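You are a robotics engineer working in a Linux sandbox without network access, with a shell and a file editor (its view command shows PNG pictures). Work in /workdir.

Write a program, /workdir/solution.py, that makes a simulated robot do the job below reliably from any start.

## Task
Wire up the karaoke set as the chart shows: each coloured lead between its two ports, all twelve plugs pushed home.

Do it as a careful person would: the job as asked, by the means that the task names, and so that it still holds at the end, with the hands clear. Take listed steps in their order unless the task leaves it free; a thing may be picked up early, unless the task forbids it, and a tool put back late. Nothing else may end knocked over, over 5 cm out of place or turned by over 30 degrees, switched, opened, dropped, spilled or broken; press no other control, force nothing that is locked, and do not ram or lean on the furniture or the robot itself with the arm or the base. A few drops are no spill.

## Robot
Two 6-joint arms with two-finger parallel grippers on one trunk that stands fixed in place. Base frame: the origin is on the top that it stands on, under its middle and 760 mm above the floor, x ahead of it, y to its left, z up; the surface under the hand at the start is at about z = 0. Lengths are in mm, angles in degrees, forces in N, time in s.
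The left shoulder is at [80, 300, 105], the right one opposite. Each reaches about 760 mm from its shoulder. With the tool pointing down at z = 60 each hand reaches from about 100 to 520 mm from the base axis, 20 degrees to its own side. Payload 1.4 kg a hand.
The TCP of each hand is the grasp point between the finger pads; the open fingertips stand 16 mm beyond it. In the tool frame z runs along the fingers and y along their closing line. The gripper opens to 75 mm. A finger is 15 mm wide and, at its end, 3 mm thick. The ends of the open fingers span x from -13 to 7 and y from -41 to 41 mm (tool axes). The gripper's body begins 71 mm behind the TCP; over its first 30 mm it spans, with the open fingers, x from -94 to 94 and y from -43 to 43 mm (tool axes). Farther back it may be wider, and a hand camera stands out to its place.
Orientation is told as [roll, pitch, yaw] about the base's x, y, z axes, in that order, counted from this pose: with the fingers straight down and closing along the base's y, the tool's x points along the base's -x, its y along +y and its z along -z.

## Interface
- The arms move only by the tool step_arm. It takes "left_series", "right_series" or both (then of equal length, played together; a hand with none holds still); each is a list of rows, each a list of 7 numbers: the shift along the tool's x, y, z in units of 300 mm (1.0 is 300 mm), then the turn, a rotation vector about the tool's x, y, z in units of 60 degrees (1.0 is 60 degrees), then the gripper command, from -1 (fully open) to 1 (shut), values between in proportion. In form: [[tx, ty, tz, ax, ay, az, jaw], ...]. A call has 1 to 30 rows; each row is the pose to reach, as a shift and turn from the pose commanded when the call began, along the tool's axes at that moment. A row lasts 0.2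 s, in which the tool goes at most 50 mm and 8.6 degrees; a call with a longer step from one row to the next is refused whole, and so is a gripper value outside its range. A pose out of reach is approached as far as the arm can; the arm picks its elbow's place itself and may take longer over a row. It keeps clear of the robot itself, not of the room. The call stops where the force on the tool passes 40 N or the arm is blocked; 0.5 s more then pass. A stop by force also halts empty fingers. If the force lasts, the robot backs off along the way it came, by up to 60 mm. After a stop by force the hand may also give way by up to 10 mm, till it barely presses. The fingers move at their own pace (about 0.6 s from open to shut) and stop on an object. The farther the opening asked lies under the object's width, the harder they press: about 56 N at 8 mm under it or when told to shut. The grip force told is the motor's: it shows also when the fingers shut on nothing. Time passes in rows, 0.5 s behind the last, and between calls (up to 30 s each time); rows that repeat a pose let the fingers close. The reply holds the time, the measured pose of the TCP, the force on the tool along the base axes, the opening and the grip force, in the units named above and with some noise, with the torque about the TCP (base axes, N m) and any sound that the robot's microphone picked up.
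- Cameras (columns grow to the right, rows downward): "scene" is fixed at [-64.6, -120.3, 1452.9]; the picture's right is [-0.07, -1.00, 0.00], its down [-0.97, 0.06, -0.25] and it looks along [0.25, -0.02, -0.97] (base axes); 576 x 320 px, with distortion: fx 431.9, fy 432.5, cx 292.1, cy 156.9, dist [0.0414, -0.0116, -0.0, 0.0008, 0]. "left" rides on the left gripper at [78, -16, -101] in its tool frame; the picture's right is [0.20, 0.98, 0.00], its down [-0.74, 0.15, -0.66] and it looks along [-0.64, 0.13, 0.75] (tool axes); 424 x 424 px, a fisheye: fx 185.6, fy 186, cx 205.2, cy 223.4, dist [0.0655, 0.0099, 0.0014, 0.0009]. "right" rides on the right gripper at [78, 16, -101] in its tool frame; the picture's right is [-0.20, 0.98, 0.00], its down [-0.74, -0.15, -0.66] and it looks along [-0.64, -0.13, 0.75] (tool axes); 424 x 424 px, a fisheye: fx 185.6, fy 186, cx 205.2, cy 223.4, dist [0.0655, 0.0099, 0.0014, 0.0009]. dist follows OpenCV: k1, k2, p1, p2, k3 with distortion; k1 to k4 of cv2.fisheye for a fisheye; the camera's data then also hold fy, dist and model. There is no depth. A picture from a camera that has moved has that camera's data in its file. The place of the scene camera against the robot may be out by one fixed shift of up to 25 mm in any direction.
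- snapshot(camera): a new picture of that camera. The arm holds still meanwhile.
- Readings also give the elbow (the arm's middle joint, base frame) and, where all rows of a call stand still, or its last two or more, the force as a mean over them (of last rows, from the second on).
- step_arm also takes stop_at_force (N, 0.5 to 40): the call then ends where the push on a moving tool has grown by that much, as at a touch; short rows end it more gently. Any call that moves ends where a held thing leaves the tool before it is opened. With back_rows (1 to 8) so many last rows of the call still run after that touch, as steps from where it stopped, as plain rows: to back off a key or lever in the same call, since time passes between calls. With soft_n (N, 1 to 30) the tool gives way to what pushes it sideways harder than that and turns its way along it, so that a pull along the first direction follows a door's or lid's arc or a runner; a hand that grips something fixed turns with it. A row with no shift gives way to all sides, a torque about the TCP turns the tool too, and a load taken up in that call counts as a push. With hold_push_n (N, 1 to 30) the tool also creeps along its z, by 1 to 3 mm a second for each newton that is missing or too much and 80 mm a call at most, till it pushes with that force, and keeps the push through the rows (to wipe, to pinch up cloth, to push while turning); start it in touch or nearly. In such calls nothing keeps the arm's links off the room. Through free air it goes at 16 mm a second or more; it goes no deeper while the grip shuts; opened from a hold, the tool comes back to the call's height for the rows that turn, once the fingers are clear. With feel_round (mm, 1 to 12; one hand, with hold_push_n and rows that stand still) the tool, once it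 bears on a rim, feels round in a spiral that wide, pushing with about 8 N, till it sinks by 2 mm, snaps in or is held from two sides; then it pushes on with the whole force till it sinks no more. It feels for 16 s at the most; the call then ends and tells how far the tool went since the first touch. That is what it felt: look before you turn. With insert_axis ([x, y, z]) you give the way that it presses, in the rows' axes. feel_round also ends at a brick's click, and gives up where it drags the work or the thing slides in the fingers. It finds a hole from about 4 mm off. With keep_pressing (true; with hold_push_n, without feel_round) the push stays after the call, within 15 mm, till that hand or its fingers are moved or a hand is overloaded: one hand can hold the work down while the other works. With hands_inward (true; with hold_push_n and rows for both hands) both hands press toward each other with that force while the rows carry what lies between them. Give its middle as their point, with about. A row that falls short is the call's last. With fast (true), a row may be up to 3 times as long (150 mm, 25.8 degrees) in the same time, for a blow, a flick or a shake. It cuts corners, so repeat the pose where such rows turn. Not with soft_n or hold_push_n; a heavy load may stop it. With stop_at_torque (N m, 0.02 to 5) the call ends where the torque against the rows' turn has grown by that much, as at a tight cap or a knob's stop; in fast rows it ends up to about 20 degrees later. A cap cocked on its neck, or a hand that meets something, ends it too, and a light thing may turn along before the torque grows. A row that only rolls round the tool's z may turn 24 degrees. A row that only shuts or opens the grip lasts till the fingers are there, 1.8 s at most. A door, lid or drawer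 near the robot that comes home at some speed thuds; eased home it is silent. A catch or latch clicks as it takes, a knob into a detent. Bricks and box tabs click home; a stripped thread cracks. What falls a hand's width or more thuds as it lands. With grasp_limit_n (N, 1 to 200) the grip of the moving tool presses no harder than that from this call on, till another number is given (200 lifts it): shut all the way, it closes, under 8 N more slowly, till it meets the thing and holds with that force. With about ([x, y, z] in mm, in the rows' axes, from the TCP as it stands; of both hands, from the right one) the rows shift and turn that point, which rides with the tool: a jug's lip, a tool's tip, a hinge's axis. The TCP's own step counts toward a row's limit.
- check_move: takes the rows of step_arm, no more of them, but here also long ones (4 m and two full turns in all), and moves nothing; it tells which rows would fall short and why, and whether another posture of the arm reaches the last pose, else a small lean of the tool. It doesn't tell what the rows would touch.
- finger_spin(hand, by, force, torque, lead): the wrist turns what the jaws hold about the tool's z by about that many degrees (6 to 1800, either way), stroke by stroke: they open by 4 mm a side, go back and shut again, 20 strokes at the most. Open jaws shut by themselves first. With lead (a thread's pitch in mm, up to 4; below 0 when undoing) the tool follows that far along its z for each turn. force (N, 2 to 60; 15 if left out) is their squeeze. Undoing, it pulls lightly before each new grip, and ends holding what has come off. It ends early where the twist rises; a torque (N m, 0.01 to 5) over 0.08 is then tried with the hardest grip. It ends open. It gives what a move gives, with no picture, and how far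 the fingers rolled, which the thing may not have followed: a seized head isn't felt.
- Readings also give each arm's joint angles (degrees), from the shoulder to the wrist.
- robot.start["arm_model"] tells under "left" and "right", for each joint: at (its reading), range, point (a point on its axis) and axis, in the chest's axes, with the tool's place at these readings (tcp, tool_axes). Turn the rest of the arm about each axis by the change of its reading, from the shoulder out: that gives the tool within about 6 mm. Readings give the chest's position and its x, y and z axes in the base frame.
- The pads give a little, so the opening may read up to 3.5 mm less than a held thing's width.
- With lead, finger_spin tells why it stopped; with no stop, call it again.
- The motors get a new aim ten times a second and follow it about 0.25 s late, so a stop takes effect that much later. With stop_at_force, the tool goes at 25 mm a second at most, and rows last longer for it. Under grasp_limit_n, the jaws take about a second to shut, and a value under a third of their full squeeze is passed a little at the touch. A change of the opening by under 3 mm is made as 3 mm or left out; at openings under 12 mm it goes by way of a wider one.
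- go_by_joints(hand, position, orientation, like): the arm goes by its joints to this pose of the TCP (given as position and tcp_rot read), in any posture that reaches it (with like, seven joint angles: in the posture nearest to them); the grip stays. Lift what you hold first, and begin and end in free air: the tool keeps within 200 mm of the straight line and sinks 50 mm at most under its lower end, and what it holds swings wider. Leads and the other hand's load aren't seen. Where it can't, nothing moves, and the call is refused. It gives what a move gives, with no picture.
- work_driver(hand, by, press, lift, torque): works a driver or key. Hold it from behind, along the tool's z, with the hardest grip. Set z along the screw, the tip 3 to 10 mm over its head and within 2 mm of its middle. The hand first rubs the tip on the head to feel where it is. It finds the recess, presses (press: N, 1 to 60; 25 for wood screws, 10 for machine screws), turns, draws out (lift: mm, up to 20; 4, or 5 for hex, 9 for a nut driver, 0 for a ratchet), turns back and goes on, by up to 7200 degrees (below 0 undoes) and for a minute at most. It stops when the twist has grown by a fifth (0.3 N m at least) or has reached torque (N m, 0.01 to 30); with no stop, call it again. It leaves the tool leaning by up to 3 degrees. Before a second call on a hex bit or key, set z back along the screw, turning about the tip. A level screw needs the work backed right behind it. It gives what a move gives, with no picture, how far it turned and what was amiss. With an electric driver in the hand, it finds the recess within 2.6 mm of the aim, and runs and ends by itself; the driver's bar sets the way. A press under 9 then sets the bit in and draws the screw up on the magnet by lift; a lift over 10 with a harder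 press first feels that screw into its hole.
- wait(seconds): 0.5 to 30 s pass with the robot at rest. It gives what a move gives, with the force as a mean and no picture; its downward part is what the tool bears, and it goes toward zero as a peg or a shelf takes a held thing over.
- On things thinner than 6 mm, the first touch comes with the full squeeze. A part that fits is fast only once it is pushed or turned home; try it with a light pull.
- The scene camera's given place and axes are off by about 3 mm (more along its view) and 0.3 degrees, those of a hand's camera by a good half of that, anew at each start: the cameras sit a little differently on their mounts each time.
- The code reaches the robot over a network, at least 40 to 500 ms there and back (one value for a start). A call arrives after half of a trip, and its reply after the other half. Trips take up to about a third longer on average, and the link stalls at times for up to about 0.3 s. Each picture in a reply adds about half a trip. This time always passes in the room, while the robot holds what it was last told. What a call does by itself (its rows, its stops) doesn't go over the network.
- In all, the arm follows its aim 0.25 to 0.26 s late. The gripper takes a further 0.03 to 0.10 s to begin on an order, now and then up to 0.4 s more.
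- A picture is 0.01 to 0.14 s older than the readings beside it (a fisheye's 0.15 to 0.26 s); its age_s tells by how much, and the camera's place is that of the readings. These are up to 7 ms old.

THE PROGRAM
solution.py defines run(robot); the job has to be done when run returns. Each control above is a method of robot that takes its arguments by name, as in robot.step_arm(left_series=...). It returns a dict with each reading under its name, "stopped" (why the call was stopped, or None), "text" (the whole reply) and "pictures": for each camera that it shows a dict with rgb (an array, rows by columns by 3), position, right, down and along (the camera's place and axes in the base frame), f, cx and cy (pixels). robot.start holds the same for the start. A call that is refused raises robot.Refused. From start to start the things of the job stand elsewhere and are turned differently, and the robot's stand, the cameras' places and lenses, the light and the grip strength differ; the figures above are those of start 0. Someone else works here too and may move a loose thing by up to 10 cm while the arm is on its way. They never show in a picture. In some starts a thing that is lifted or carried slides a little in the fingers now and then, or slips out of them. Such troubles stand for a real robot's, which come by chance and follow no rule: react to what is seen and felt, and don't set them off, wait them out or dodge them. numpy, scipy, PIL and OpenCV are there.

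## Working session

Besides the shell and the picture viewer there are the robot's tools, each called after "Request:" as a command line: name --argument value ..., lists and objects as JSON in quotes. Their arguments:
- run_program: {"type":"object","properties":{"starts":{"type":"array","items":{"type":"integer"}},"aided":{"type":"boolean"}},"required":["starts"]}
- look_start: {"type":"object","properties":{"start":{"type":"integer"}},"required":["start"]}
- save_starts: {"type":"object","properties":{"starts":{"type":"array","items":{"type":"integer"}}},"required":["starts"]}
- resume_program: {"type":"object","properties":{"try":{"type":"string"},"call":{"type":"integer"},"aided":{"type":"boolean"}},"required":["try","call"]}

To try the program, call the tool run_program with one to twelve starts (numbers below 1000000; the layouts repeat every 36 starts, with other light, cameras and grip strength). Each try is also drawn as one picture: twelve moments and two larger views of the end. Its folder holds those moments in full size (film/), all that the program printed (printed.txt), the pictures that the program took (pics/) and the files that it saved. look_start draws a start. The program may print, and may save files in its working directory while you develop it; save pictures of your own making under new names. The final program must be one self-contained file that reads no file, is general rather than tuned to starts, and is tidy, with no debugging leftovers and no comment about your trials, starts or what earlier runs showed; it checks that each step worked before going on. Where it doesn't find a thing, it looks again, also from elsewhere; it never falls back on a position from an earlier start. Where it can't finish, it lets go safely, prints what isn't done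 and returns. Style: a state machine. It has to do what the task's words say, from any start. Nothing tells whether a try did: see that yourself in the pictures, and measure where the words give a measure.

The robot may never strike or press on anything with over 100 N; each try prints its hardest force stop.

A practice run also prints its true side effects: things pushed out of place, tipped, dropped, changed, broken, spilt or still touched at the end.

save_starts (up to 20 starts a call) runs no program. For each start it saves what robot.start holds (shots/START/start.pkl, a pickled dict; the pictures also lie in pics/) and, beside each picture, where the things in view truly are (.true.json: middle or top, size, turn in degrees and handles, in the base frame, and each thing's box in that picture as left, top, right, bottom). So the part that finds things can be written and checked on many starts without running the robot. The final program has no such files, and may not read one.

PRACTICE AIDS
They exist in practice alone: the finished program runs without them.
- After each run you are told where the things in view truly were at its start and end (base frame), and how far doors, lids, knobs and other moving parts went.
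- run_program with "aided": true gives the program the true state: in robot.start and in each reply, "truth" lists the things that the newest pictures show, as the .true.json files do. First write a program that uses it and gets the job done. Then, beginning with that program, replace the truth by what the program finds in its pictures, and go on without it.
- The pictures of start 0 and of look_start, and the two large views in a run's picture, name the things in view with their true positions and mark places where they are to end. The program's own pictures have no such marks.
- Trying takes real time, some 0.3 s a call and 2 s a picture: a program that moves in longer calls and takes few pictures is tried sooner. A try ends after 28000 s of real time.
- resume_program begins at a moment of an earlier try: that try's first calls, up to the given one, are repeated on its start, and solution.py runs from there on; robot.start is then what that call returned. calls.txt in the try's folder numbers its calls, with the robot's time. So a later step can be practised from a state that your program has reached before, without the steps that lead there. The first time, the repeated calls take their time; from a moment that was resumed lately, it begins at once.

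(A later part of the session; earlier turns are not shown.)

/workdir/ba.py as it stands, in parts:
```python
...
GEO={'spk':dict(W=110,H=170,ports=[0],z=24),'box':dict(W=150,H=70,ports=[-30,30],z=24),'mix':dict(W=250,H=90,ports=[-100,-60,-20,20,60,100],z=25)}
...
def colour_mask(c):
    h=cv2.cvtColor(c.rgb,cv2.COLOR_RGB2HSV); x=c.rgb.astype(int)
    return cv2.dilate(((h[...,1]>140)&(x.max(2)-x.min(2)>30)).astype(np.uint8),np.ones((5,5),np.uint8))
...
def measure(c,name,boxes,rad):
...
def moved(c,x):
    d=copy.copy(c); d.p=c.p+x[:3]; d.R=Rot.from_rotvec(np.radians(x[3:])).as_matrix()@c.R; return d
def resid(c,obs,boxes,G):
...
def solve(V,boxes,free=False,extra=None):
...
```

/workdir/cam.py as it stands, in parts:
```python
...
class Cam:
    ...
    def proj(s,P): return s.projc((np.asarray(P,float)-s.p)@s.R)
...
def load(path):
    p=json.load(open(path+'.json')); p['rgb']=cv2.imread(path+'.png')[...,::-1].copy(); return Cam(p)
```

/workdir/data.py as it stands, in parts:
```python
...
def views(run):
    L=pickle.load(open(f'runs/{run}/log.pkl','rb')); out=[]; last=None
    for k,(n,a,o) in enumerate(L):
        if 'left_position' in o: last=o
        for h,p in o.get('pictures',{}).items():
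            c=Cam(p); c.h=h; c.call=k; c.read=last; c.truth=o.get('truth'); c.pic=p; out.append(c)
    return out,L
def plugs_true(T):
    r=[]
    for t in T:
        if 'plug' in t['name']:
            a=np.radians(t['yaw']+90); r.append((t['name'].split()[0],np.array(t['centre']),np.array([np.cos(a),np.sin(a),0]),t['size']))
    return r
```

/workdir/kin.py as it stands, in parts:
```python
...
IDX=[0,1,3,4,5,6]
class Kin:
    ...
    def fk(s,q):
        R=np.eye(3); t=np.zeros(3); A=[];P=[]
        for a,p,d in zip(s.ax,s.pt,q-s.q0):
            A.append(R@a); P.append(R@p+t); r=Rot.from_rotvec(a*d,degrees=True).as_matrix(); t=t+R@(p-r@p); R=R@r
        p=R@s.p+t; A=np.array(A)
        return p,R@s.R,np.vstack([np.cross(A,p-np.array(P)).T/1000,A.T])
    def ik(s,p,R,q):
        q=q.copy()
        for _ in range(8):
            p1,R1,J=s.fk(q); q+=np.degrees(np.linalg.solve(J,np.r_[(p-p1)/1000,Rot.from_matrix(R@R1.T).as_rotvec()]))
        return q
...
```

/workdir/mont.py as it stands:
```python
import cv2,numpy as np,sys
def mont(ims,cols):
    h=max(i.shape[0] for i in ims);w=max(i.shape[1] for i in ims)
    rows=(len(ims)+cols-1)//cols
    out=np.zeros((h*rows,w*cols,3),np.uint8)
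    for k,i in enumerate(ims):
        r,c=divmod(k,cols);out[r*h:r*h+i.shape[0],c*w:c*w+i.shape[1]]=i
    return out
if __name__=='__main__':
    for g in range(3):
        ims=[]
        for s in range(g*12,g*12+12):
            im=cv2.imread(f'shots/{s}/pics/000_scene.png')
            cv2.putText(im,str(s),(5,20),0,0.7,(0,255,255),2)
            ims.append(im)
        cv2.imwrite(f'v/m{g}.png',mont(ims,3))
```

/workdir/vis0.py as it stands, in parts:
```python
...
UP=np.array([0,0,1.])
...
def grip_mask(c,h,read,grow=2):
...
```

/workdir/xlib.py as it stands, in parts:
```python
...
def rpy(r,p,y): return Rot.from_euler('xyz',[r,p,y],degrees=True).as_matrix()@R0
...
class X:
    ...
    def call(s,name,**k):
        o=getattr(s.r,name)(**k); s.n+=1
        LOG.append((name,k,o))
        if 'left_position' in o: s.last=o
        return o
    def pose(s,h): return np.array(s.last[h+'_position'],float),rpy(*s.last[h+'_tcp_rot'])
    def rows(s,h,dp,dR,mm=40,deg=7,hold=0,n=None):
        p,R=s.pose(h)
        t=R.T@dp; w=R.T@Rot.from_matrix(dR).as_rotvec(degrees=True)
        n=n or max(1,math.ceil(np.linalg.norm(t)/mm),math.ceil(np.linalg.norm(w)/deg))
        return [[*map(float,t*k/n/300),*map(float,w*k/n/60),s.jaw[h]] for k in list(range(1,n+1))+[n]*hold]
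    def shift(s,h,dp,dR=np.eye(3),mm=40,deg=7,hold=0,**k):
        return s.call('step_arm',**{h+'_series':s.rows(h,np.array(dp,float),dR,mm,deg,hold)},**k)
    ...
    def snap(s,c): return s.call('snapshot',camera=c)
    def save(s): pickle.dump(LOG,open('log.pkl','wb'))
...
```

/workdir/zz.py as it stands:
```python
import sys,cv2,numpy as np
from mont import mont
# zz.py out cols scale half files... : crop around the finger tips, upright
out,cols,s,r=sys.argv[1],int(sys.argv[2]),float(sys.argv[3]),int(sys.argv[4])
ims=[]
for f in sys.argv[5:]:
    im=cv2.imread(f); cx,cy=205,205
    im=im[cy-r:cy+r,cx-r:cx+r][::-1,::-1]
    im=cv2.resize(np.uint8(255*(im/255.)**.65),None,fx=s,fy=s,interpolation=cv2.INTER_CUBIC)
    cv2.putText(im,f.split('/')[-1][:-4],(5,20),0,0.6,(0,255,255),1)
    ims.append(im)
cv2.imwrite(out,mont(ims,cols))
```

Request:
resume_program --try "006_start18" --call 60 --aided true

```text
start 18: the program ran to its end; ended at 74 s after 29 calls; force stops 0; side effects: kk blue lead a is still touched; kk green lead b is still touched; picture: runs/009_start18/film.png
truly, at the start (base frame, mm): blue lead middle [170.0, 43.0, 3.0]; blue plug middle [281.0, -175.0, 8.0], turned -90.0 degrees; blue plug middle [265.0, 266.0, 8.0], turned -89.0 degrees; yellow lead middle [171.0, 47.0, 5.0]; yellow plug middle [273.0, -129.0, 8.0], turned -90.0 degrees; yellow plug middle [240.0, 228.0, 8.0], turned -86.0 degrees; green lead middle [174.0, 54.0, 3.0]; green plug middle [241.0, -90.0, 8.0], turned -98.0 degrees; green plug middle [249.0, 180.0, 8.0], turned -98.0 degrees; purple lead middle [208.0, -460.0, 2.0]; purple plug middle [268.0, -320.0, 6.0], turned -86.0 degrees; purple plug middle [275.0, -593.0, 6.0], turned -87.0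 degrees; red lead middle [201.0, -452.0, 2.0]; red plug middle [282.0, -275.0, 6.0], turned -90.0 degrees; red plug middle [282.0, -630.0, 6.0], turned -90.0 degrees; orange lead middle [133.0, -445.0, 3.0]
truly, at the end (base frame, mm): blue lead middle [171.0, 54.0, 6.0]; blue plug middle [318.0, -125.0, 25.0], turned -91.0 degrees; blue plug middle [265.0, 266.0, 8.0], turned -90.0 degrees; yellow lead middle [183.0, 53.0, 4.0]; yellow plug middle [273.0, -129.0, 8.0], turned -93.0 degrees; yellow plug middle [240.0, 228.0, 8.0], turned -89.0 degrees; green lead middle [258.0, 64.0, 8.0]; green plug middle [242.0, -87.0, 8.0], turned -122.0 degrees; green plug middle [396.0, 179.0, 23.0], turned -89.0 degrees; purple lead middle [208.0, -460.0, 2.0]; purple plug middle [268.0, -320.0, 6.0], turned -86.0 degrees; purple plug middle [275.0, -593.0, 6.0], turned -87.0 degrees; red lead middle [201.0, -452.0, 2.0]; red plug middle [282.0, -275.0, 6.0], turned -90.0 degrees; red plug middle [282.0, -630.0, 6.0], turned -90.0 degrees; orange lead middle [133.0, -445.0, 3.0]
at [304.8, -116.5, 39.5] [0.1, -30.6, -0.2] F [1.08, 2.35, -1.04] [0.02, -0.05, 0.0] [42.8, -2.8, 0.0, 128.9, 30.5, 110.3, 38.7]    true [320.0, -121.0, 27.0] -1.0 90 [19.0, 34.0]
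fwd [306.2, -118.9, 39.4] [-0.1, -30.4, -0.1] F [-1.75, -0.79, -0.44] [-0.07, 0.02, -0.01] [42.2, -2.8, 0.0, 128.9, 30.5, 110.0, 38.2]    true [321.0, -123.0, 26.0] -1.0 90 [19.0, 34.0]
fwd [307.6, -119.0, 37.8] [-0.1, -29.9, 0.2] F [-3.77, -1.88, -1.05] [0.02, -0.07, -0.03] [41.8, -2.2, 0.0, 128.5, 30.5, 109.4, 37.6]    true [322.0, -123.0, 25.0] 0.0 89 [17.0, 33.0]
fwd [308.1, -118.9, 36.8] [-0.2, -29.1, 0.6] F [-4.49, -1.58, -1.15] [0.0, -0.1, -0.04] [41.4, -1.6, 0.0, 128.0, 30.9, 108.7, 37.1]    true [322.0, -123.0, 24.0] 0.0 89 [15.0, 32.0]
fwd [308.2, -119.2, 36.2] [-0.2, -28.4, 0.9] F [-5.23, -1.05, -0.6] [0.01, -0.03, -0.01] [41.0, -1.1, 0.0, 127.6, 31.3, 108.0, 36.6]    true [322.0, -123.0, 23.0] 0.0 88 [14.0, 32.0]
fwd [308.4, -119.7, 34.4] [-0.4, -27.5, 1.2] F [-6.51, -1.63, -0.67] [0.03, -0.08, -0.04] [40.6, -0.4, 0.0, 127.0, 31.8, 107.3, 36.1]    true [322.0, -123.0, 21.0] 1.0 87 [11.0, 31.0]
fwd [308.8, -120.1, 34.1] [-0.4, -26.7, 1.6] F [-6.48, -1.06, -0.44] [-0.02, -0.09, -0.01] [40.1, 0.0, 0.0, 126.4, 32.3, 106.6, 35.5]    true [322.0, -123.0, 21.0] 1.0 86 [10.0, 31.0]
fwd [309.5, -120.5, 33.2] [-0.4, -25.8, 1.8] F [-6.54, -0.88, -0.49] [0.0, -0.08, 0.02] [39.7, 0.6, 0.0, 125.9, 32.8, 105.9, 35.0]    true [322.0, -124.0, 19.0] 1.0 85 [8.0, 30.0]
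fwd [310.0, -121.1, 32.1] [-0.5, -24.9, 2.1] F [-8.17, -0.91, 0.33] [0.01, -0.07, 0.02] [39.2, 1.3, 0.0, 125.4, 33.3, 105.2, 34.5]    true [322.0, -124.0, 18.0] 2.0 84 [7.0, 29.0]
back [309.5, -121.0, 32.0] [-0.5, -25.5, 1.8] F [0.3, 2.29, 0.63] [-0.02, 0.15, 0.08] [39.6, 0.9, 0.0, 125.9, 32.8, 105.7, 35.1]    true [322.0, -124.0, 18.0] 1.0 85 [7.0, 29.0]
back [307.9, -122.3, 34.0] [-1.0, -26.9, 1.3] F [0.72, 1.15, 0.56] [-0.03, 0.15, 0.03] [40.4, -0.2, 0.0, 126.8, 32.6, 107.4, 36.1]    true [322.0, -127.0, 20.0] 0.0 86 [10.0, 30.0]
back [307.0, -120.5, 36.8] [-0.7, -28.9, 0.6] F [2.26, 1.39, 0.68] [-0.02, 0.11, 0.04] [41.4, -1.6, 0.0, 127.9, 31.5, 109.0, 37.2]    true [322.0, -126.0, 23.0] 0.0 88 [15.0, 32.0]
back [302.1, -118.8, 38.0] [-0.4, -29.6, 0.3] F [2.56, 1.3, 0.33] [-0.06, 0.03, 0.04] [42.6, -2.7, 0.0, 128.8, 31.3, 109.8, 38.4]    true [318.0, -125.0, 25.0] -1.0 89 [16.0, 33.0]
```

```bash
cd /workdir && cat runs/009_start18/printed.txt
```

```text
at [304.8, -116.5, 39.5] [0.1, -30.6, -0.2] F [1.08, 2.35, -1.04] [0.02, -0.05, 0.0] [42.8, -2.8, 0.0, 128.9, 30.5, 110.3, 38.7]    true [320.0, -121.0, 27.0] -1.0 90 [19.0, 34.0]
fwd [306.2, -118.9, 39.4] [-0.1, -30.4, -0.1] F [-1.75, -0.79, -0.44] [-0.07, 0.02, -0.01] [42.2, -2.8, 0.0, 128.9, 30.5, 110.0, 38.2]    true [321.0, -123.0, 26.0] -1.0 90 [19.0, 34.0]
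fwd [307.6, -119.0, 37.8] [-0.1, -29.9, 0.2] F [-3.77, -1.88, -1.05] [0.02, -0.07, -0.03] [41.8, -2.2, 0.0, 128.5, 30.5, 109.4, 37.6]    true [322.0, -123.0, 25.0] 0.0 89 [17.0, 33.0]
fwd [308.1, -118.9, 36.8] [-0.2, -29.1, 0.6] F [-4.49, -1.58, -1.15] [0.0, -0.1, -0.04] [41.4, -1.6, 0.0, 128.0, 30.9, 108.7, 37.1]    true [322.0, -123.0, 24.0] 0.0 89 [15.0, 32.0]
fwd [308.2, -119.2, 36.2] [-0.2, -28.4, 0.9] F [-5.23, -1.05, -0.6] [0.01, -0.03, -0.01] [41.0, -1.1, 0.0, 127.6, 31.3, 108.0, 36.6]    true [322.0, -123.0, 23.0] 0.0 88 [14.0, 32.0]
fwd [308.4, -119.7, 34.4] [-0.4, -27.5, 1.2] F [-6.51, -1.63, -0.67] [0.03, -0.08, -0.04] [40.6, -0.4, 0.0, 127.0, 31.8, 107.3, 36.1]    true [322.0, -123.0, 21.0] 1.0 87 [11.0, 31.0]
fwd [308.8, -120.1, 34.1] [-0.4, -26.7, 1.6] F [-6.48, -1.06, -0.44] [-0.02, -0.09, -0.01] [40.1, 0.0, 0.0, 126.4, 32.3, 106.6, 35.5]    true [322.0, -123.0, 21.0] 1.0 86 [10.0, 31.0]
fwd [309.5, -120.5, 33.2] [-0.4, -25.8, 1.8] F [-6.54, -0.88, -0.49] [0.0, -0.08, 0.02] [39.7, 0.6, 0.0, 125.9, 32.8, 105.9, 35.0]    true [322.0, -124.0, 19.0] 1.0 85 [8.0, 30.0]
fwd [310.0, -121.1, 32.1] [-0.5, -24.9, 2.1] F [-8.17, -0.91, 0.33] [0.01, -0.07, 0.02] [39.2, 1.3, 0.0, 125.4, 33.3, 105.2, 34.5]    true [322.0, -124.0, 18.0] 2.0 84 [7.0, 29.0]
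back [309.5, -121.0, 32.0] [-0.5, -25.5, 1.8] F [0.3, 2.29, 0.63] [-0.02, 0.15, 0.08] [39.6, 0.9, 0.0, 125.9, 32.8, 105.7, 35.1]    true [322.0, -124.0, 18.0] 1.0 85 [7.0, 29.0]
back [307.9, -122.3, 34.0] [-1.0, -26.9, 1.3] F [0.72, 1.15, 0.56] [-0.03, 0.15, 0.03] [40.4, -0.2, 0.0, 126.8, 32.6, 107.4, 36.1]    true [322.0, -127.0, 20.0] 0.0 86 [10.0, 30.0]
back [307.0, -120.5, 36.8] [-0.7, -28.9, 0.6] F [2.26, 1.39, 0.68] [-0.02, 0.11, 0.04] [41.4, -1.6, 0.0, 127.9, 31.5, 109.0, 37.2]    true [322.0, -126.0, 23.0] 0.0 88 [15.0, 32.0]
back [302.1, -118.8, 38.0] [-0.4, -29.6, 0.3] F [2.56, 1.3, 0.33] [-0.06, 0.03, 0.04] [42.6, -2.7, 0.0, 128.8, 31.3, 109.8, 38.4]    true [318.0, -125.0, 25.0] -1.0 89 [16.0, 33.0]
```

```bash
cd /workdir && cat > k3.py <<'EOF'
from kin import *
np.set_printoptions(precision=2,suppress=True,linewidth=200)
L0=pickle.load(open('runs/006_start18/log.pkl','rb')); st=L0[0][2]
L=pickle.load(open('runs/009_start18/log.pkl','rb'))
h='right'
k=Kin(st,h); D=[];T=[]; pc=None
for n,a,o in L:
    if n=='snapshot': continue
    q=np.array(o[h+'_joint angles'])[IDX]; p,R=np.array(o[h+'_position']),rpy(*o[h+'_tcp_rot'])
    if pc is None: pc,Rc=p,R; continue
    r=np.array(a[h+'_series'][-1]); pc=pc+Rc@r[:3]*300; Rc=Rc@Rot.from_rotvec(r[3:6]*60,degrees=True).as_matrix()
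    p1,R1,J=k.fk(q); d=k.ik(pc,Rc,q)-k.ik(p,R,q); tau=-J.T@np.r_[o[h+'_mean force'],o[h+'_moment']]
    print('cmd-meas',(pc-p).round(1),Rot.from_matrix(Rc@R.T).as_rotvec(degrees=True).round(1),d,tau, o[h+'_mean force']); D.append(d);T.append(tau)
D=np.array(D);T=np.array(T)
print([ (np.polyfit(np.radians(D[:,i]),T[:,i],1).round(2),np.corrcoef(D[:,i],T[:,i])[0,1].round(2)) for i in range(6)])
print(J)
EOF
python3 k3.py
```

```text
cmd-meas [-0.9 -0.4  2.8] [ 0.4 -0.3  0.1] [-0.01 -0.88  0.28  0.09 -0.12 -0.01] [-0.44  0.18  1.03  0.73  0.19 -0.12] [1.57, 3.03, -0.08]
cmd-meas [-1.7 -0.9  2.2] [ 0.2 -0.   0.1] [ 0.01 -0.72  0.16  0.43 -0.15 -0.04] [-0.38 -0.09  0.53  0.54  0.21 -0.11] [1.08, 2.35, -1.04]
cmd-meas [0.9 1.5 2.3] [ 0.3 -0.2  0.1] [ 0.01 -0.16 -0.32  0.09 -0.15 -0.04] [-0.11 -0.31 -0.79 -0.52  0.05  0.06] [-1.75, -0.79, -0.44]
cmd-meas [3.5 1.6 3.9] [ 0.3 -0.7 -0.2] [-0.1  -0.11 -0.62 -0.02  0.23  0.01] [-0.19 -0.51 -1.59 -0.95  0.12  0.05] [-3.77, -1.88, -1.05]
cmd-meas [7.  1.4 4.9] [ 0.4 -1.5 -0.6] [-0.27 -0.12 -0.64 -0.67  0.71 -0.01] [-0.38 -0.55 -1.73 -1.03  0.2   0.03] [-4.49, -1.58, -1.15]
cmd-meas [10.9  1.7  5.7] [ 0.4 -2.2 -0.9] [-0.45  0.12 -0.84 -1.25  1.17 -0.07] [-0.67 -0.46 -1.69 -1.1   0.39  0.03] [-5.23, -1.05, -0.6]
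cmd-meas [14.7  2.1  7.6] [ 0.6 -3.1 -1.1] [-0.6   0.01 -0.97 -1.87  1.57 -0.18] [-0.73 -0.54 -2.12 -1.38  0.42  0.02] [-6.51, -1.63, -0.67]
cmd-meas [18.3  2.4  8.1] [ 0.7 -3.9 -1.5] [-0.67  0.17 -1.05 -2.54  2.14 -0.04] [-0.89 -0.47 -1.96 -1.31  0.45  0.04] [-6.48, -1.06, -0.44]
cmd-meas [21.6  2.7  9.3] [ 0.7 -4.8 -1.7] [-0.68  0.11 -1.06 -3.2   2.69 -0.06] [-0.97 -0.48 -1.96 -1.3   0.51  0.05] [-6.54, -0.88, -0.49]
cmd-meas [25.1  3.1 10.7] [ 0.8 -5.7 -1.9] [-0.73  0.03 -1.13 -3.85  3.17 -0.02] [-1.25 -0.35 -2.18 -1.57  0.67  0.04] [-8.17, -0.91, 0.33]
cmd-meas [17.6  3.4 10. ] [ 0.8 -5.1 -1.6] [-0.01 -0.74 -0.34 -3.2   3.05  0.5 ] [-0.6   0.18  0.62  0.31  0.37 -0.02] [0.3, 2.29, 0.63]
cmd-meas [11.3  4.9  7.3] [ 1.2 -3.7 -0.9] [ 0.26 -0.77  0.02 -2.67  1.82  0.5 ] [-0.19  0.12  0.46  0.2   0.15 -0.01] [0.72, 1.15, 0.56]
cmd-meas [4.2 3.3 4. ] [ 0.9 -1.7 -0.3] [ 0.26 -0.59  0.12 -1.26  0.65  0.35] [ 0.02  0.28  0.97  0.56  0.   -0.01] [2.26, 1.39, 0.68]
cmd-meas [1.1 1.7 2.6] [ 0.6 -1.  -0.1] [ 0.27 -0.68  0.33 -0.69  0.38  0.31] [ 0.11  0.21  0.95  0.61 -0.11  0.01] [2.56, 1.3, 0.33]
[(array([56.12, -0.29]), np.float64(0.91)), (array([-43.29,  -0.43]), np.float64(-0.91)), (array([135.69,   0.35]), np.float64(0.95)), (array([14.5 , -0.07]), np.float64(0.41)), (array([8.01, 0.09]), np.float64(0.77)), (array([-2.43,  0.01]), np.float64(-0.17))]
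[[-0.18 -0.05 -0.24 -0.17  0.1  -0.  ]
 [ 0.24 -0.05 -0.22 -0.16 -0.13  0.04]
 [ 0.   -0.28 -0.29 -0.06  0.03 -0.  ]
 [ 0.   -0.68 -0.68 -0.68 -0.68  0.5 ]
 [ 0.    0.74  0.74  0.74 -0.62 -0.  ]
 [ 1.    0.   -0.    0.   -0.38 -0.87]]
```

```bash
cd /workdir && cat > h1.py <<'EOF'
from ba import *
V,L=views('008_start18'); V=[v for v in V if v.h=='right']
boxes={'mixer':np.array([358.5,-201.3,-.3])}
ims=[]
for c in (V[0],V[3]):
    c.g=c.rgb.astype(np.float32).mean(2); c.mask=grip_mask(c,c.h,c.read,2)|colour_mask(c); x=np.zeros(6)
    for rad in (8,4,3):
        obs=measure(moved(c,x),'mixer',boxes,rad)
        r=least_squares(lambda x:np.r_[resid(moved(c,x),obs,boxes,GEO),x[:3]/10,x[3:]/3],x,loss='soft_l1'); x=r.x
    print(len(obs),[o[1] for o in obs],x.round(2),np.round(r.fun,1))
    d=moved(c,x); S_=5; im=cv2.resize(c.rgb[...,::-1],None,fx=S_,fy=S_,interpolation=cv2.INTER_CUBIC)
    for n,p,a,s in plugs_true(c.truth):
        if n not in('blue','yellow','green'): continue
        l=np.cross(UP,a); t=np.linspace(0,6.283,30)[:,None]
        for o,r in ((-24,7.5),(6,7.5),(36,3.2)):
            cv2.polylines(im,[np.int32((d.proj(p-[0,0,.5*(p[2]<9)]+a*o+r*(np.cos(t)*l+np.sin(t)*UP))+.5)*S_)],False,(0,0,255),1)
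    ims.append(im[::-1,::-1][800:1700,700:1600])
cv2.imwrite('v/a.png',np.hstack(ims))
EOF
python3 h1.py
```

```text
19 ['p', 'p', 'p', 'p', 'b', 'b', 'b', 'b', 'b', 'b', 'b', 'b', 'b', 't', 't', 't', 't', 'r', 'r'] [-13.84  -4.01 -20.56  -0.49  -4.56   0.8 ] [-3.7 -1.2  0.  -1.1  1.  -0.3  0.3 -0.1 -0.7 -0.6 -0.7 -0.3  0.  -0.
  0.1  0.4  1.   0.2 -0.7 -1.7 -2.1  2.  -2.6 -1.4 -0.4 -2.1 -0.2 -1.5
  0.3]
20 ['p', 'p', 'p', 'p', 'b', 'b', 'b', 'b', 'b', 'b', 'b', 'b', 'b', 't', 't', 't', 't', 'r', 'r', 'r'] [-13.17  -3.26 -12.32  -0.27  -2.36   1.01] [-4.1 -2.3 -0.1 -2.1  1.1 -1.2  0.3 -0.8 -0.6 -0.9 -0.4 -0.8 -0.4 -0.2
 -0.1  0.1  0.5 -0.1 -1.4 -1.6 -1.8  2.3  0.1 -2.7 -1.3 -0.3 -1.2 -0.1
 -0.8  0.3]
```

View /workdir/v/a.png

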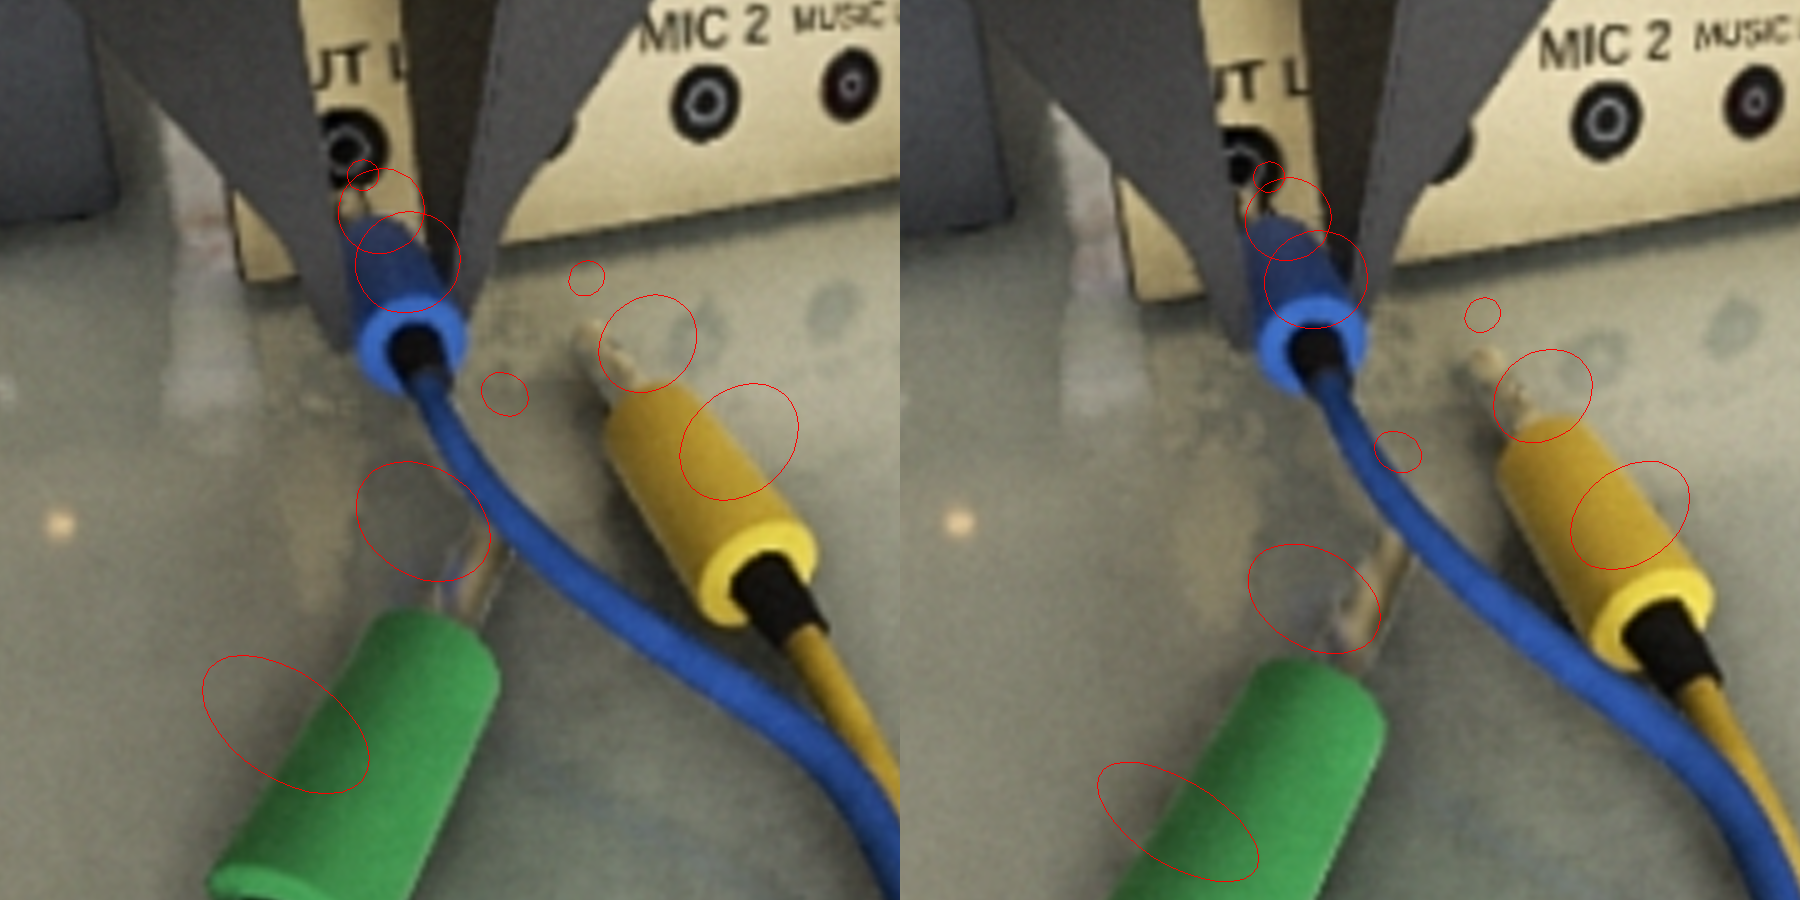

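```bash
cd /workdir && cat > xarm.py <<'EOF'
IDX=[0,1,3,4,5,6]; KP=np.array([80,80,80,10,10,10.])
class Kin:
    def __init__(s,m):
        c=np.array([0,0,104.9])
        s.q0=np.array(m['at'])[IDX]; s.ax=np.array(m['axis'])[IDX]; s.ax/=np.linalg.norm(s.ax,axis=1)[:,None]; s.pt=np.array(m['point'])[IDX]+c; s.p=np.array(m['tcp'])+c
        u,_,vt=np.linalg.svd(np.array(m['tool_axes']).T); s.R=u@vt
    def fk(s,q):
        R=np.eye(3); t=np.zeros(3); A=[];P=[]
        for a,p,d in zip(s.ax,s.pt,q-s.q0):
            A.append(R@a); P.append(R@p+t); r=Rot.from_rotvec(a*d,degrees=True).as_matrix(); t=t+R@(p-r@p); R=R@r
        p=R@s.p+t; A=np.array(A)
        return p,R@s.R,np.vstack([np.cross(A,p-np.array(P)).T/1000,A.T])
    def ik(s,p,R,q):
        q=q.copy()
        for _ in range(6):
            p1,R1,J=s.fk(q); q+=np.degrees(np.linalg.solve(J,np.r_[(p-p1)/1000,Rot.from_matrix(R@R1.T).as_rotvec()]))
        return q
class JA:
    def __init__(s,x,h,model):
        s.x=x; s.h=h; s.k=Kin(model[h]); s.sync()
    def q(s): return s.k.ik(*s.x.pose(s.h),np.array(s.x.last[s.h+'_joint angles'])[IDX])
    def sync(s): s.qc=s.q()
    def send(s,qc,hold=3,n=None,**k):
        p0,R0_,_=s.k.fk(s.qc); n=n or max(1,math.ceil(abs(qc-s.qc).max()/2)); rows=[]
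        for i in list(range(1,n+1))+[n]*hold:
            p,R,_=s.k.fk(s.qc+(qc-s.qc)*i/n)
            rows.append([*map(float,R0_.T@(p-p0)/300),*map(float,Rot.from_matrix(R0_.T@R).as_rotvec(degrees=True)/60),s.x.jaw[s.h]])
        o=s.x.call('step_arm',**{s.h+'_series':rows},**k); s.qc=qc.copy()
        if o['stopped'] or 'out of reach' in o['text']: print('STOP',o['stopped'],'out of reach' in o['text']); s.sync()
        return o
    def load(s,q,F,at):
        p,R,J=s.k.fk(q); return np.degrees(J.T@np.r_[F,np.cross(at-p,F)/1000]/KP)
def port(q,a,z=25.):
    t=math.radians(q[2]); return np.array([q[0]+a*math.sin(t),q[1]-a*math.cos(t),z]),np.array([math.cos(t),math.sin(t),0])
def tru(x,h,name,v=True):
    o=x.snap(h); p,R=x.pose(h)
    c=[t for t in o['truth'] if t['name']==name]
    if not c: print('no truth'); return None
    t=min(c,key=lambda t:np.linalg.norm(np.array(t['centre'])-p))
    if v: print('   true',t['centre'],t['yaw']+90,t['tilt'],t['foot_top_z'])
    return t
def show(tag,o,h): print(tag,o[h+'_position'],o[h+'_tcp_rot'],'F',o.get(h+'_mean force'),o[h+'_moment'],o['stopped'] or '',end='')
np.set_printoptions(precision=2,suppress=True,linewidth=200)
EOF
python3 - <<'EOF'
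import pickle
s=pickle.load(open('/workdir/shots/18/start.pkl','rb'))
open('/workdir/m18.py','w').write('MODEL=%r\n'%s['arm_model'])
EOF
cat > e7.py <<'EOF'
def run(robot):
    x=X(robot); x.jaw={'left':1.,'right':1.}
    try:
        h,name='right','blue plug'; P,n=port((358.5,-201.3,-.3),-100,29.5)
        for k in range(4):
            t=tru(x,h,name,0); e=P-n*(36+14-3*k)-np.array(t['centre'])
            x.shift(h,e,hold=3)
        show('at',x.last,h); tru(x,h,name)
        a=JA(x,h,MODEL); p0,Rd=x.pose(h); tip=Rd.T@(n*51+[0,0,-10]); t0=p0+Rd@tip; F=0; bias=np.zeros(6); d=0
        for k in range(22):
            p,R=x.pose(h); t=p+R@tip; dn=(t-t0)@n
            if k and dn-d<1.2: F+=1.2
            if F>17: break
            d=dn; base=t0+n*d if d<10 else t
            q=a.q(); qd=a.k.ik(base+n*2.5-Rd@tip,Rd,q)
            bias+=.5*(a.k.ik(base-Rd@tip,Rd,q)-q)
            o=a.send(qd+bias+a.load(qd,F*n,t)); p,R=x.pose(h)
            print('F%.1f'%F,'tip',p+R@tip-t0,'b',bias,end=' '); show('',o,h); tru(x,h,name)
    finally: x.save()
EOF
cat > mk.sh <<'EOF'
#!/bin/bash
cat xlib.py xarm.py m18.py $1 > solution.py
EOF
./mk.sh e7.py
```

```text
(no output)
```

Request:
resume_program --try "006_start18" --call 60 --aided true

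```text
start 18: the program ran to its end; ended at 94 s after 53 calls; force stops 0; side effects: kk blue lead a is still touched; kk green lead b is still touched; kk mixer is still touched; picture: runs/010_start18/film.png
truly, at the start (base frame, mm): blue lead middle [170.0, 43.0, 3.0]; blue plug middle [281.0, -175.0, 8.0], turned -90.0 degrees; blue plug middle [265.0, 266.0, 8.0], turned -89.0 degrees; yellow lead middle [171.0, 47.0, 5.0]; yellow plug middle [273.0, -129.0, 8.0], turned -90.0 degrees; yellow plug middle [240.0, 228.0, 8.0], turned -86.0 degrees; green lead middle [174.0, 54.0, 3.0]; green plug middle [241.0, -90.0, 8.0], turned -98.0 degrees; green plug middle [249.0, 180.0, 8.0], turned -98.0 degrees; purple lead middle [208.0, -460.0, 2.0]; purple plug middle [268.0, -320.0, 6.0], turned -86.0 degrees; purple plug middle [275.0, -593.0, 6.0], turned -87.0 degrees; red lead middle [201.0, -452.0, 2.0]; red plug middle [282.0, -275.0, 6.0], turned -90.0 degrees; red plug middle [282.0, -630.0, 6.0], turned -90.0 degrees; orange lead middle [133.0, -445.0, 3.0]
truly, at the end (base frame, mm): blue lead middle [195.0, 63.0, 9.0]; blue plug middle [384.0, -89.0, 33.0], turned -96.0 degrees; blue plug middle [265.0, 266.0, 8.0], turned -90.0 degrees; yellow lead middle [183.0, 54.0, 4.0]; yellow plug middle [273.0, -129.0, 8.0], turned -93.0 degrees; yellow plug middle [240.0, 228.0, 8.0], turned -89.0 degrees; green lead middle [259.0, 65.0, 8.0]; green plug middle [248.0, -82.0, 8.0], turned -118.0 degrees; green plug middle [396.0, 179.0, 23.0], turned -89.0 degrees; purple lead middle [208.0, -460.0, 2.0]; purple plug middle [275.0, -593.0, 6.0], turned -87.0 degrees; red lead middle [201.0, -452.0, 2.0]; red plug middle [282.0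, -275.0, 6.0], turned -90.0 degrees; red plug middle [282.0, -630.0, 6.0], turned -90.0 degrees; orange lead middle [133.0, -445.0, 3.0]; orange plug middle [245.0, -229.0, 8.0], turned -92.0 degrees
   true [337.0, -100.0, 30.0] -1.0 90 [22.0, 38.0]
F3.6 tip [23.03  1.51  1.08] b [ 0.08 -0.33  0.48 -0.12  0.81  0.08]  [325.8, -95.9, 43.7] [-0.4, -30.6, 0.1] F [-6.5, -1.55, -0.95] [0.01, -0.04, -0.03]    true [339.0, -100.0, 30.0] 0.0 90 [22.0, 38.0]
F3.6 tip [23.58  1.39  0.71] b [-0.02 -0.36  0.49 -0.12  0.61  0.02]  [326.4, -96.2, 43.6] [-0.4, -30.3, 0.3] F [-8.3, -2.09, -1.02] [0.0, -0.13, -0.02]    true [340.0, -100.0, 30.0] 0.0 90 [22.0, 38.0]
F4.8 tip [24.65  1.29  1.03] b [-0.04 -0.44  0.6  -0.25  0.57  0.11]  [327.5, -96.3, 44.1] [-0.1, -30.1, 0.1] F [-8.3, -1.37, -1.19] [0.0, -0.07, -0.01]    true [340.0, -100.0, 30.0] 0.0 89 [22.0, 39.0]
F6.0 tip [25.17  1.13  1.12] b [ 0.03 -0.5   0.73 -0.41  0.71  0.18]  [328.0, -96.4, 44.1] [-0.2, -30.2, 0.1] F [-7.5, -0.13, 0.1] [-0.08, 0.09, 0.01]    true [341.0, -100.0, 30.0] 0.0 89 [22.0, 39.0]
F7.2 tip [25.92  0.92  1.49] b [ 0.06 -0.56  0.86 -0.56  0.77  0.22]  [328.7, -96.7, 44.2] [-0.2, -30.5, 0.2] F [-7.43, 0.86, 0.49] [-0.12, 0.11, 0.02]    true [341.0, -100.0, 30.0] 0.0 90 [22.0, 38.0]
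F8.4 tip [26.82  0.88  1.59] b [ 0.04 -0.54  0.81 -0.5   0.73  0.3 ]  [329.6, -96.8, 44.3] [-0.1, -30.5, 0.2] F [-11.0, -0.2, -0.47] [-0.07, -0.03, -0.07]    true [342.0, -100.0, 30.0] 0.0 90 [22.0, 38.0]
F9.6 tip [28.13  0.44  1.78] b [ 0.04 -0.48  0.71 -0.39  0.74  0.41]  [330.9, -97.0, 44.4] [0.1, -30.6, -0.2] F [-10.51, 0.39, -0.65] [-0.08, 0.06, -0.01]    true [343.0, -100.0, 30.0] 0.0 90 [22.0, 38.0]
F9.6 tip [28.82  0.47  1.59] b [ 0.03 -0.4   0.57 -0.22  0.71  0.35]  [331.6, -97.0, 44.3] [0.3, -30.5, -0.3] F [-12.11, -0.92, -1.24] [-0.05, 0.14, 0.0]    true [343.0, -100.0, 30.0] 0.0 90 [22.0, 38.0]
F10.8 tip [39.32  2.72  2.35] b [ 0.07 -0.29  0.41 -0.03  0.79  0.31]  [341.9, -94.1, 43.9] [1.3, -31.8, -1.7] F [-10.81, -0.78, -3.18] [0.05, 0.14, -0.14]    true [354.0, -97.0, 30.0] -1.0 91 [22.0, 38.0]
F10.8 tip [47.8   4.97  2.51] b [-0.06  0.23 -0.56  1.14  0.51 -0.28]  [350.5, -90.4, 44.5] [1.7, -31.3, -3.6] F [-12.86, 1.24, -4.54] [-0.25, -0.07, -0.69]    true [362.0, -93.0, 30.0] -3.0 90 [22.0, 38.0]
F10.8 tip [58.06  6.73  3.22] b [-0.23  0.46 -1.06  1.74  0.14 -1.85]  [360.8, -87.9, 45.2] [2.1, -31.3, -4.7] F [-14.1, 0.32, -4.2] [0.08, -0.29, -0.88]    true [373.0, -91.0, 31.0] -5.0 89 [23.0, 39.0]
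F10.8 tip [70.16  9.35  5.43] b [-0.42  0.66 -1.52  2.28 -0.32 -3.94]  [372.9, -85.9, 47.6] [1.8, -31.1, -3.8] F [-14.78, 0.0, -4.69] [0.24, -0.33, -1.15]    true [384.0, -89.0, 33.0] -6.0 88 [24.0, 42.0]
```

```bash
cd /workdir && cat runs/010_start18/printed.txt
```

```text
at [302.8, -97.5, 42.8] [-0.1, -30.4, 0.0] F [-1.63, -0.57, -0.11] [-0.06, 0.0, -0.02]    true [318.0, -102.0, 30.0] -1.0 90 [22.0, 37.0]
F0.0 tip [2.92 1.37 0.29] b [-0. -0.  0. -0. -0. -0.]  [305.7, -96.1, 43.0] [0.0, -30.5, -0.1] F [-2.29, -1.61, -0.45] [-0.01, -0.01, -0.02]    true [321.0, -101.0, 30.0] -1.0 90 [22.0, 38.0]
F0.0 tip [ 4.88  0.2  -0.69] b [-0.11 -0.06  0.07  0.01 -0.05 -0.13]  [307.7, -97.3, 42.2] [-0.1, -30.3, 0.0] F [-2.59, -1.06, -0.35] [-0.03, -0.05, -0.02]    true [323.0, -102.0, 29.0] -1.0 90 [21.0, 37.0]
F0.0 tip [ 6.37  1.27 -0.18] b [-0.1  -0.13  0.09  0.03 -0.02 -0.14]  [309.2, -96.5, 42.8] [0.2, -30.2, 0.1] F [-3.01, -1.19, -1.07] [-0.05, -0.05, 0.0]    true [324.0, -101.0, 30.0] 0.0 90 [22.0, 38.0]
F0.0 tip [ 6.53  1.42 -0.46] b [-0.06 -0.17  0.14  0.07  0.19 -0.04]  [309.4, -96.5, 42.7] [0.3, -30.0, 0.2] F [-2.33, -0.13, -0.24] [-0.04, -0.08, -0.01]    true [324.0, -101.0, 30.0] 0.0 90 [22.0, 38.0]
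F1.2 tip [9.78 1.74 0.61] b [ 0.04 -0.22  0.21  0.09  0.55  0.15]  [312.6, -96.0, 43.5] [0.3, -30.3, 0.0] F [-2.13, -1.56, -2.09] [0.06, 0.05, 0.03]    true [327.0, -100.0, 30.0] 0.0 90 [22.0, 38.0]
F1.2 tip [14.53  1.96  0.68] b [ 0.04 -0.22  0.29  0.11  0.74  0.18]  [317.3, -95.6, 43.3] [0.6, -30.6, -0.4] F [-2.41, -1.11, -1.12] [0.03, 0.03, 0.04]    true [332.0, -100.0, 30.0] -1.0 90 [22.0, 38.0]
F1.2 tip [16.65  1.7   0.33] b [ 0.12  0.   -0.02  0.47  0.9   0.18]  [319.5, -95.8, 43.4] [-0.1, -30.1, 0.0] F [-4.89, -2.59, -0.7] [0.03, -0.07, 0.02]    true [334.0, -100.0, 30.0] 0.0 90 [22.0, 38.0]
F1.2 tip [16.65  1.73  0.43] b [ 0.18 -0.07  0.13  0.29  1.01  0.2 ]  [319.5, -95.8, 43.5] [-0.2, -30.1, 0.1] F [-2.41, -0.4, 0.21] [-0.01, 0.02, 0.0]    true [334.0, -100.0, 30.0] 0.0 89 [22.0, 38.0]
F2.4 tip [17.38  1.97  0.51] b [ 0.23 -0.16  0.3   0.09  1.11  0.24]  [320.2, -95.5, 43.4] [-0.3, -30.3, 0.1] F [-2.9, -0.78, 0.64] [-0.01, 0.11, 0.04]    true [334.0, -100.0, 30.0] 0.0 90 [22.0, 38.0]
F3.6 tip [20.13  1.66  0.98] b [ 0.22 -0.24  0.42 -0.04  1.08  0.24]  [322.9, -95.6, 43.6] [-0.5, -30.6, 0.0] F [-5.93, -2.18, -0.77] [0.0, 0.06, 0.04]    true [337.0, -100.0, 30.0] -1.0 90 [22.0, 38.0]
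F3.6 tip [23.03  1.51  1.08] b [ 0.08 -0.33  0.48 -0.12  0.81  0.08]  [325.8, -95.9, 43.7] [-0.4, -30.6, 0.1] F [-6.5, -1.55, -0.95] [0.01, -0.04, -0.03]    true [339.0, -100.0, 30.0] 0.0 90 [22.0, 38.0]
F3.6 tip [23.58  1.39  0.71] b [-0.02 -0.36  0.49 -0.12  0.61  0.02]  [326.4, -96.2, 43.6] [-0.4, -30.3, 0.3] F [-8.3, -2.09, -1.02] [0.0, -0.13, -0.02]    true [340.0, -100.0, 30.0] 0.0 90 [22.0, 38.0]
F4.8 tip [24.65  1.29  1.03] b [-0.04 -0.44  0.6  -0.25  0.57  0.11]  [327.5, -96.3, 44.1] [-0.1, -30.1, 0.1] F [-8.3, -1.37, -1.19] [0.0, -0.07, -0.01]    true [340.0, -100.0, 30.0] 0.0 89 [22.0, 39.0]
F6.0 tip [25.17  1.13  1.12] b [ 0.03 -0.5   0.73 -0.41  0.71  0.18]  [328.0, -96.4, 44.1] [-0.2, -30.2, 0.1] F [-7.5, -0.13, 0.1] [-0.08, 0.09, 0.01]    true [341.0, -100.0, 30.0] 0.0 89 [22.0, 39.0]
F7.2 tip [25.92  0.92  1.49] b [ 0.06 -0.56  0.86 -0.56  0.77  0.22]  [328.7, -96.7, 44.2] [-0.2, -30.5, 0.2] F [-7.43, 0.86, 0.49] [-0.12, 0.11, 0.02]    true [341.0, -100.0, 30.0] 0.0 90 [22.0, 38.0]
F8.4 tip [26.82  0.88  1.59] b [ 0.04 -0.54  0.81 -0.5   0.73  0.3 ]  [329.6, -96.8, 44.3] [-0.1, -30.5, 0.2] F [-11.0, -0.2, -0.47] [-0.07, -0.03, -0.07]    true [342.0, -100.0, 30.0] 0.0 90 [22.0, 38.0]
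F9.6 tip [28.13  0.44  1.78] b [ 0.04 -0.48  0.71 -0.39  0.74  0.41]  [330.9, -97.0, 44.4] [0.1, -30.6, -0.2] F [-10.51, 0.39, -0.65] [-0.08, 0.06, -0.01]    true [343.0, -100.0, 30.0] 0.0 90 [22.0, 38.0]
F9.6 tip [28.82  0.47  1.59] b [ 0.03 -0.4   0.57 -0.22  0.71  0.35]  [331.6, -97.0, 44.3] [0.3, -30.5, -0.3] F [-12.11, -0.92, -1.24] [-0.05, 0.14, 0.0]    true [343.0, -100.0, 30.0] 0.0 90 [22.0, 38.0]
F10.8 tip [39.32  2.72  2.35] b [ 0.07 -0.29  0.41 -0.03  0.79  0.31]  [341.9, -94.1, 43.9] [1.3, -31.8, -1.7] F [-10.81, -0.78, -3.18] [0.05, 0.14, -0.14]    true [354.0, -97.0, 30.0] -1.0 91 [22.0, 38.0]
F10.8 tip [47.8   4.97  2.51] b [-0.06  0.23 -0.56  1.14  0.51 -0.28]  [350.5, -90.4, 44.5] [1.7, -31.3, -3.6] F [-12.86, 1.24, -4.54] [-0.25, -0.07, -0.69]    true [362.0, -93.0, 30.0] -3.0 90 [22.0, 38.0]
F10.8 tip [58.06  6.73  3.22] b [-0.23  0.46 -1.06  1.74  0.14 -1.85]  [360.8, -87.9, 45.2] [2.1, -31.3, -4.7] F [-14.1, 0.32, -4.2] [0.08, -0.29, -0.88]    true [373.0, -91.0, 31.0] -5.0 89 [23.0, 39.0]
F10.8 tip [70.16  9.35  5.43] b [-0.42  0.66 -1.52  2.28 -0.32 -3.94]  [372.9, -85.9, 47.6] [1.8, -31.1, -3.8] F [-14.78, 0.0, -4.69] [0.24, -0.33, -1.15]    true [384.0, -89.0, 33.0] -6.0 88 [24.0, 42.0]
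```

```bash
cd /workdir && P=runs/010_start18/pics; F=($(ls $P/*_right.png)); echo ${#F[@]}; python3 zz.py v/a.png 3 4.2 70 ${F[7]} ${F[11]} ${F[16]} ${F[22]} ${F[23]} ${F[26]}; python3 - <<'EOF'
import pickle
L=pickle.load(open('/workdir/runs/010_start18/log.pkl','rb'))
for n,a,o in L:
    if n=='step_arm':
        t=[l for l in o['text'].split('\n') if not l.startswith(('left_','right_','chest','clock','left joints','right joints'))]
        if t: print(o['clock'],t)
print([k for k in o])
EOF
```

```text
27
['stopped', 'text', 'taken', 'truth', 'pictures']
```

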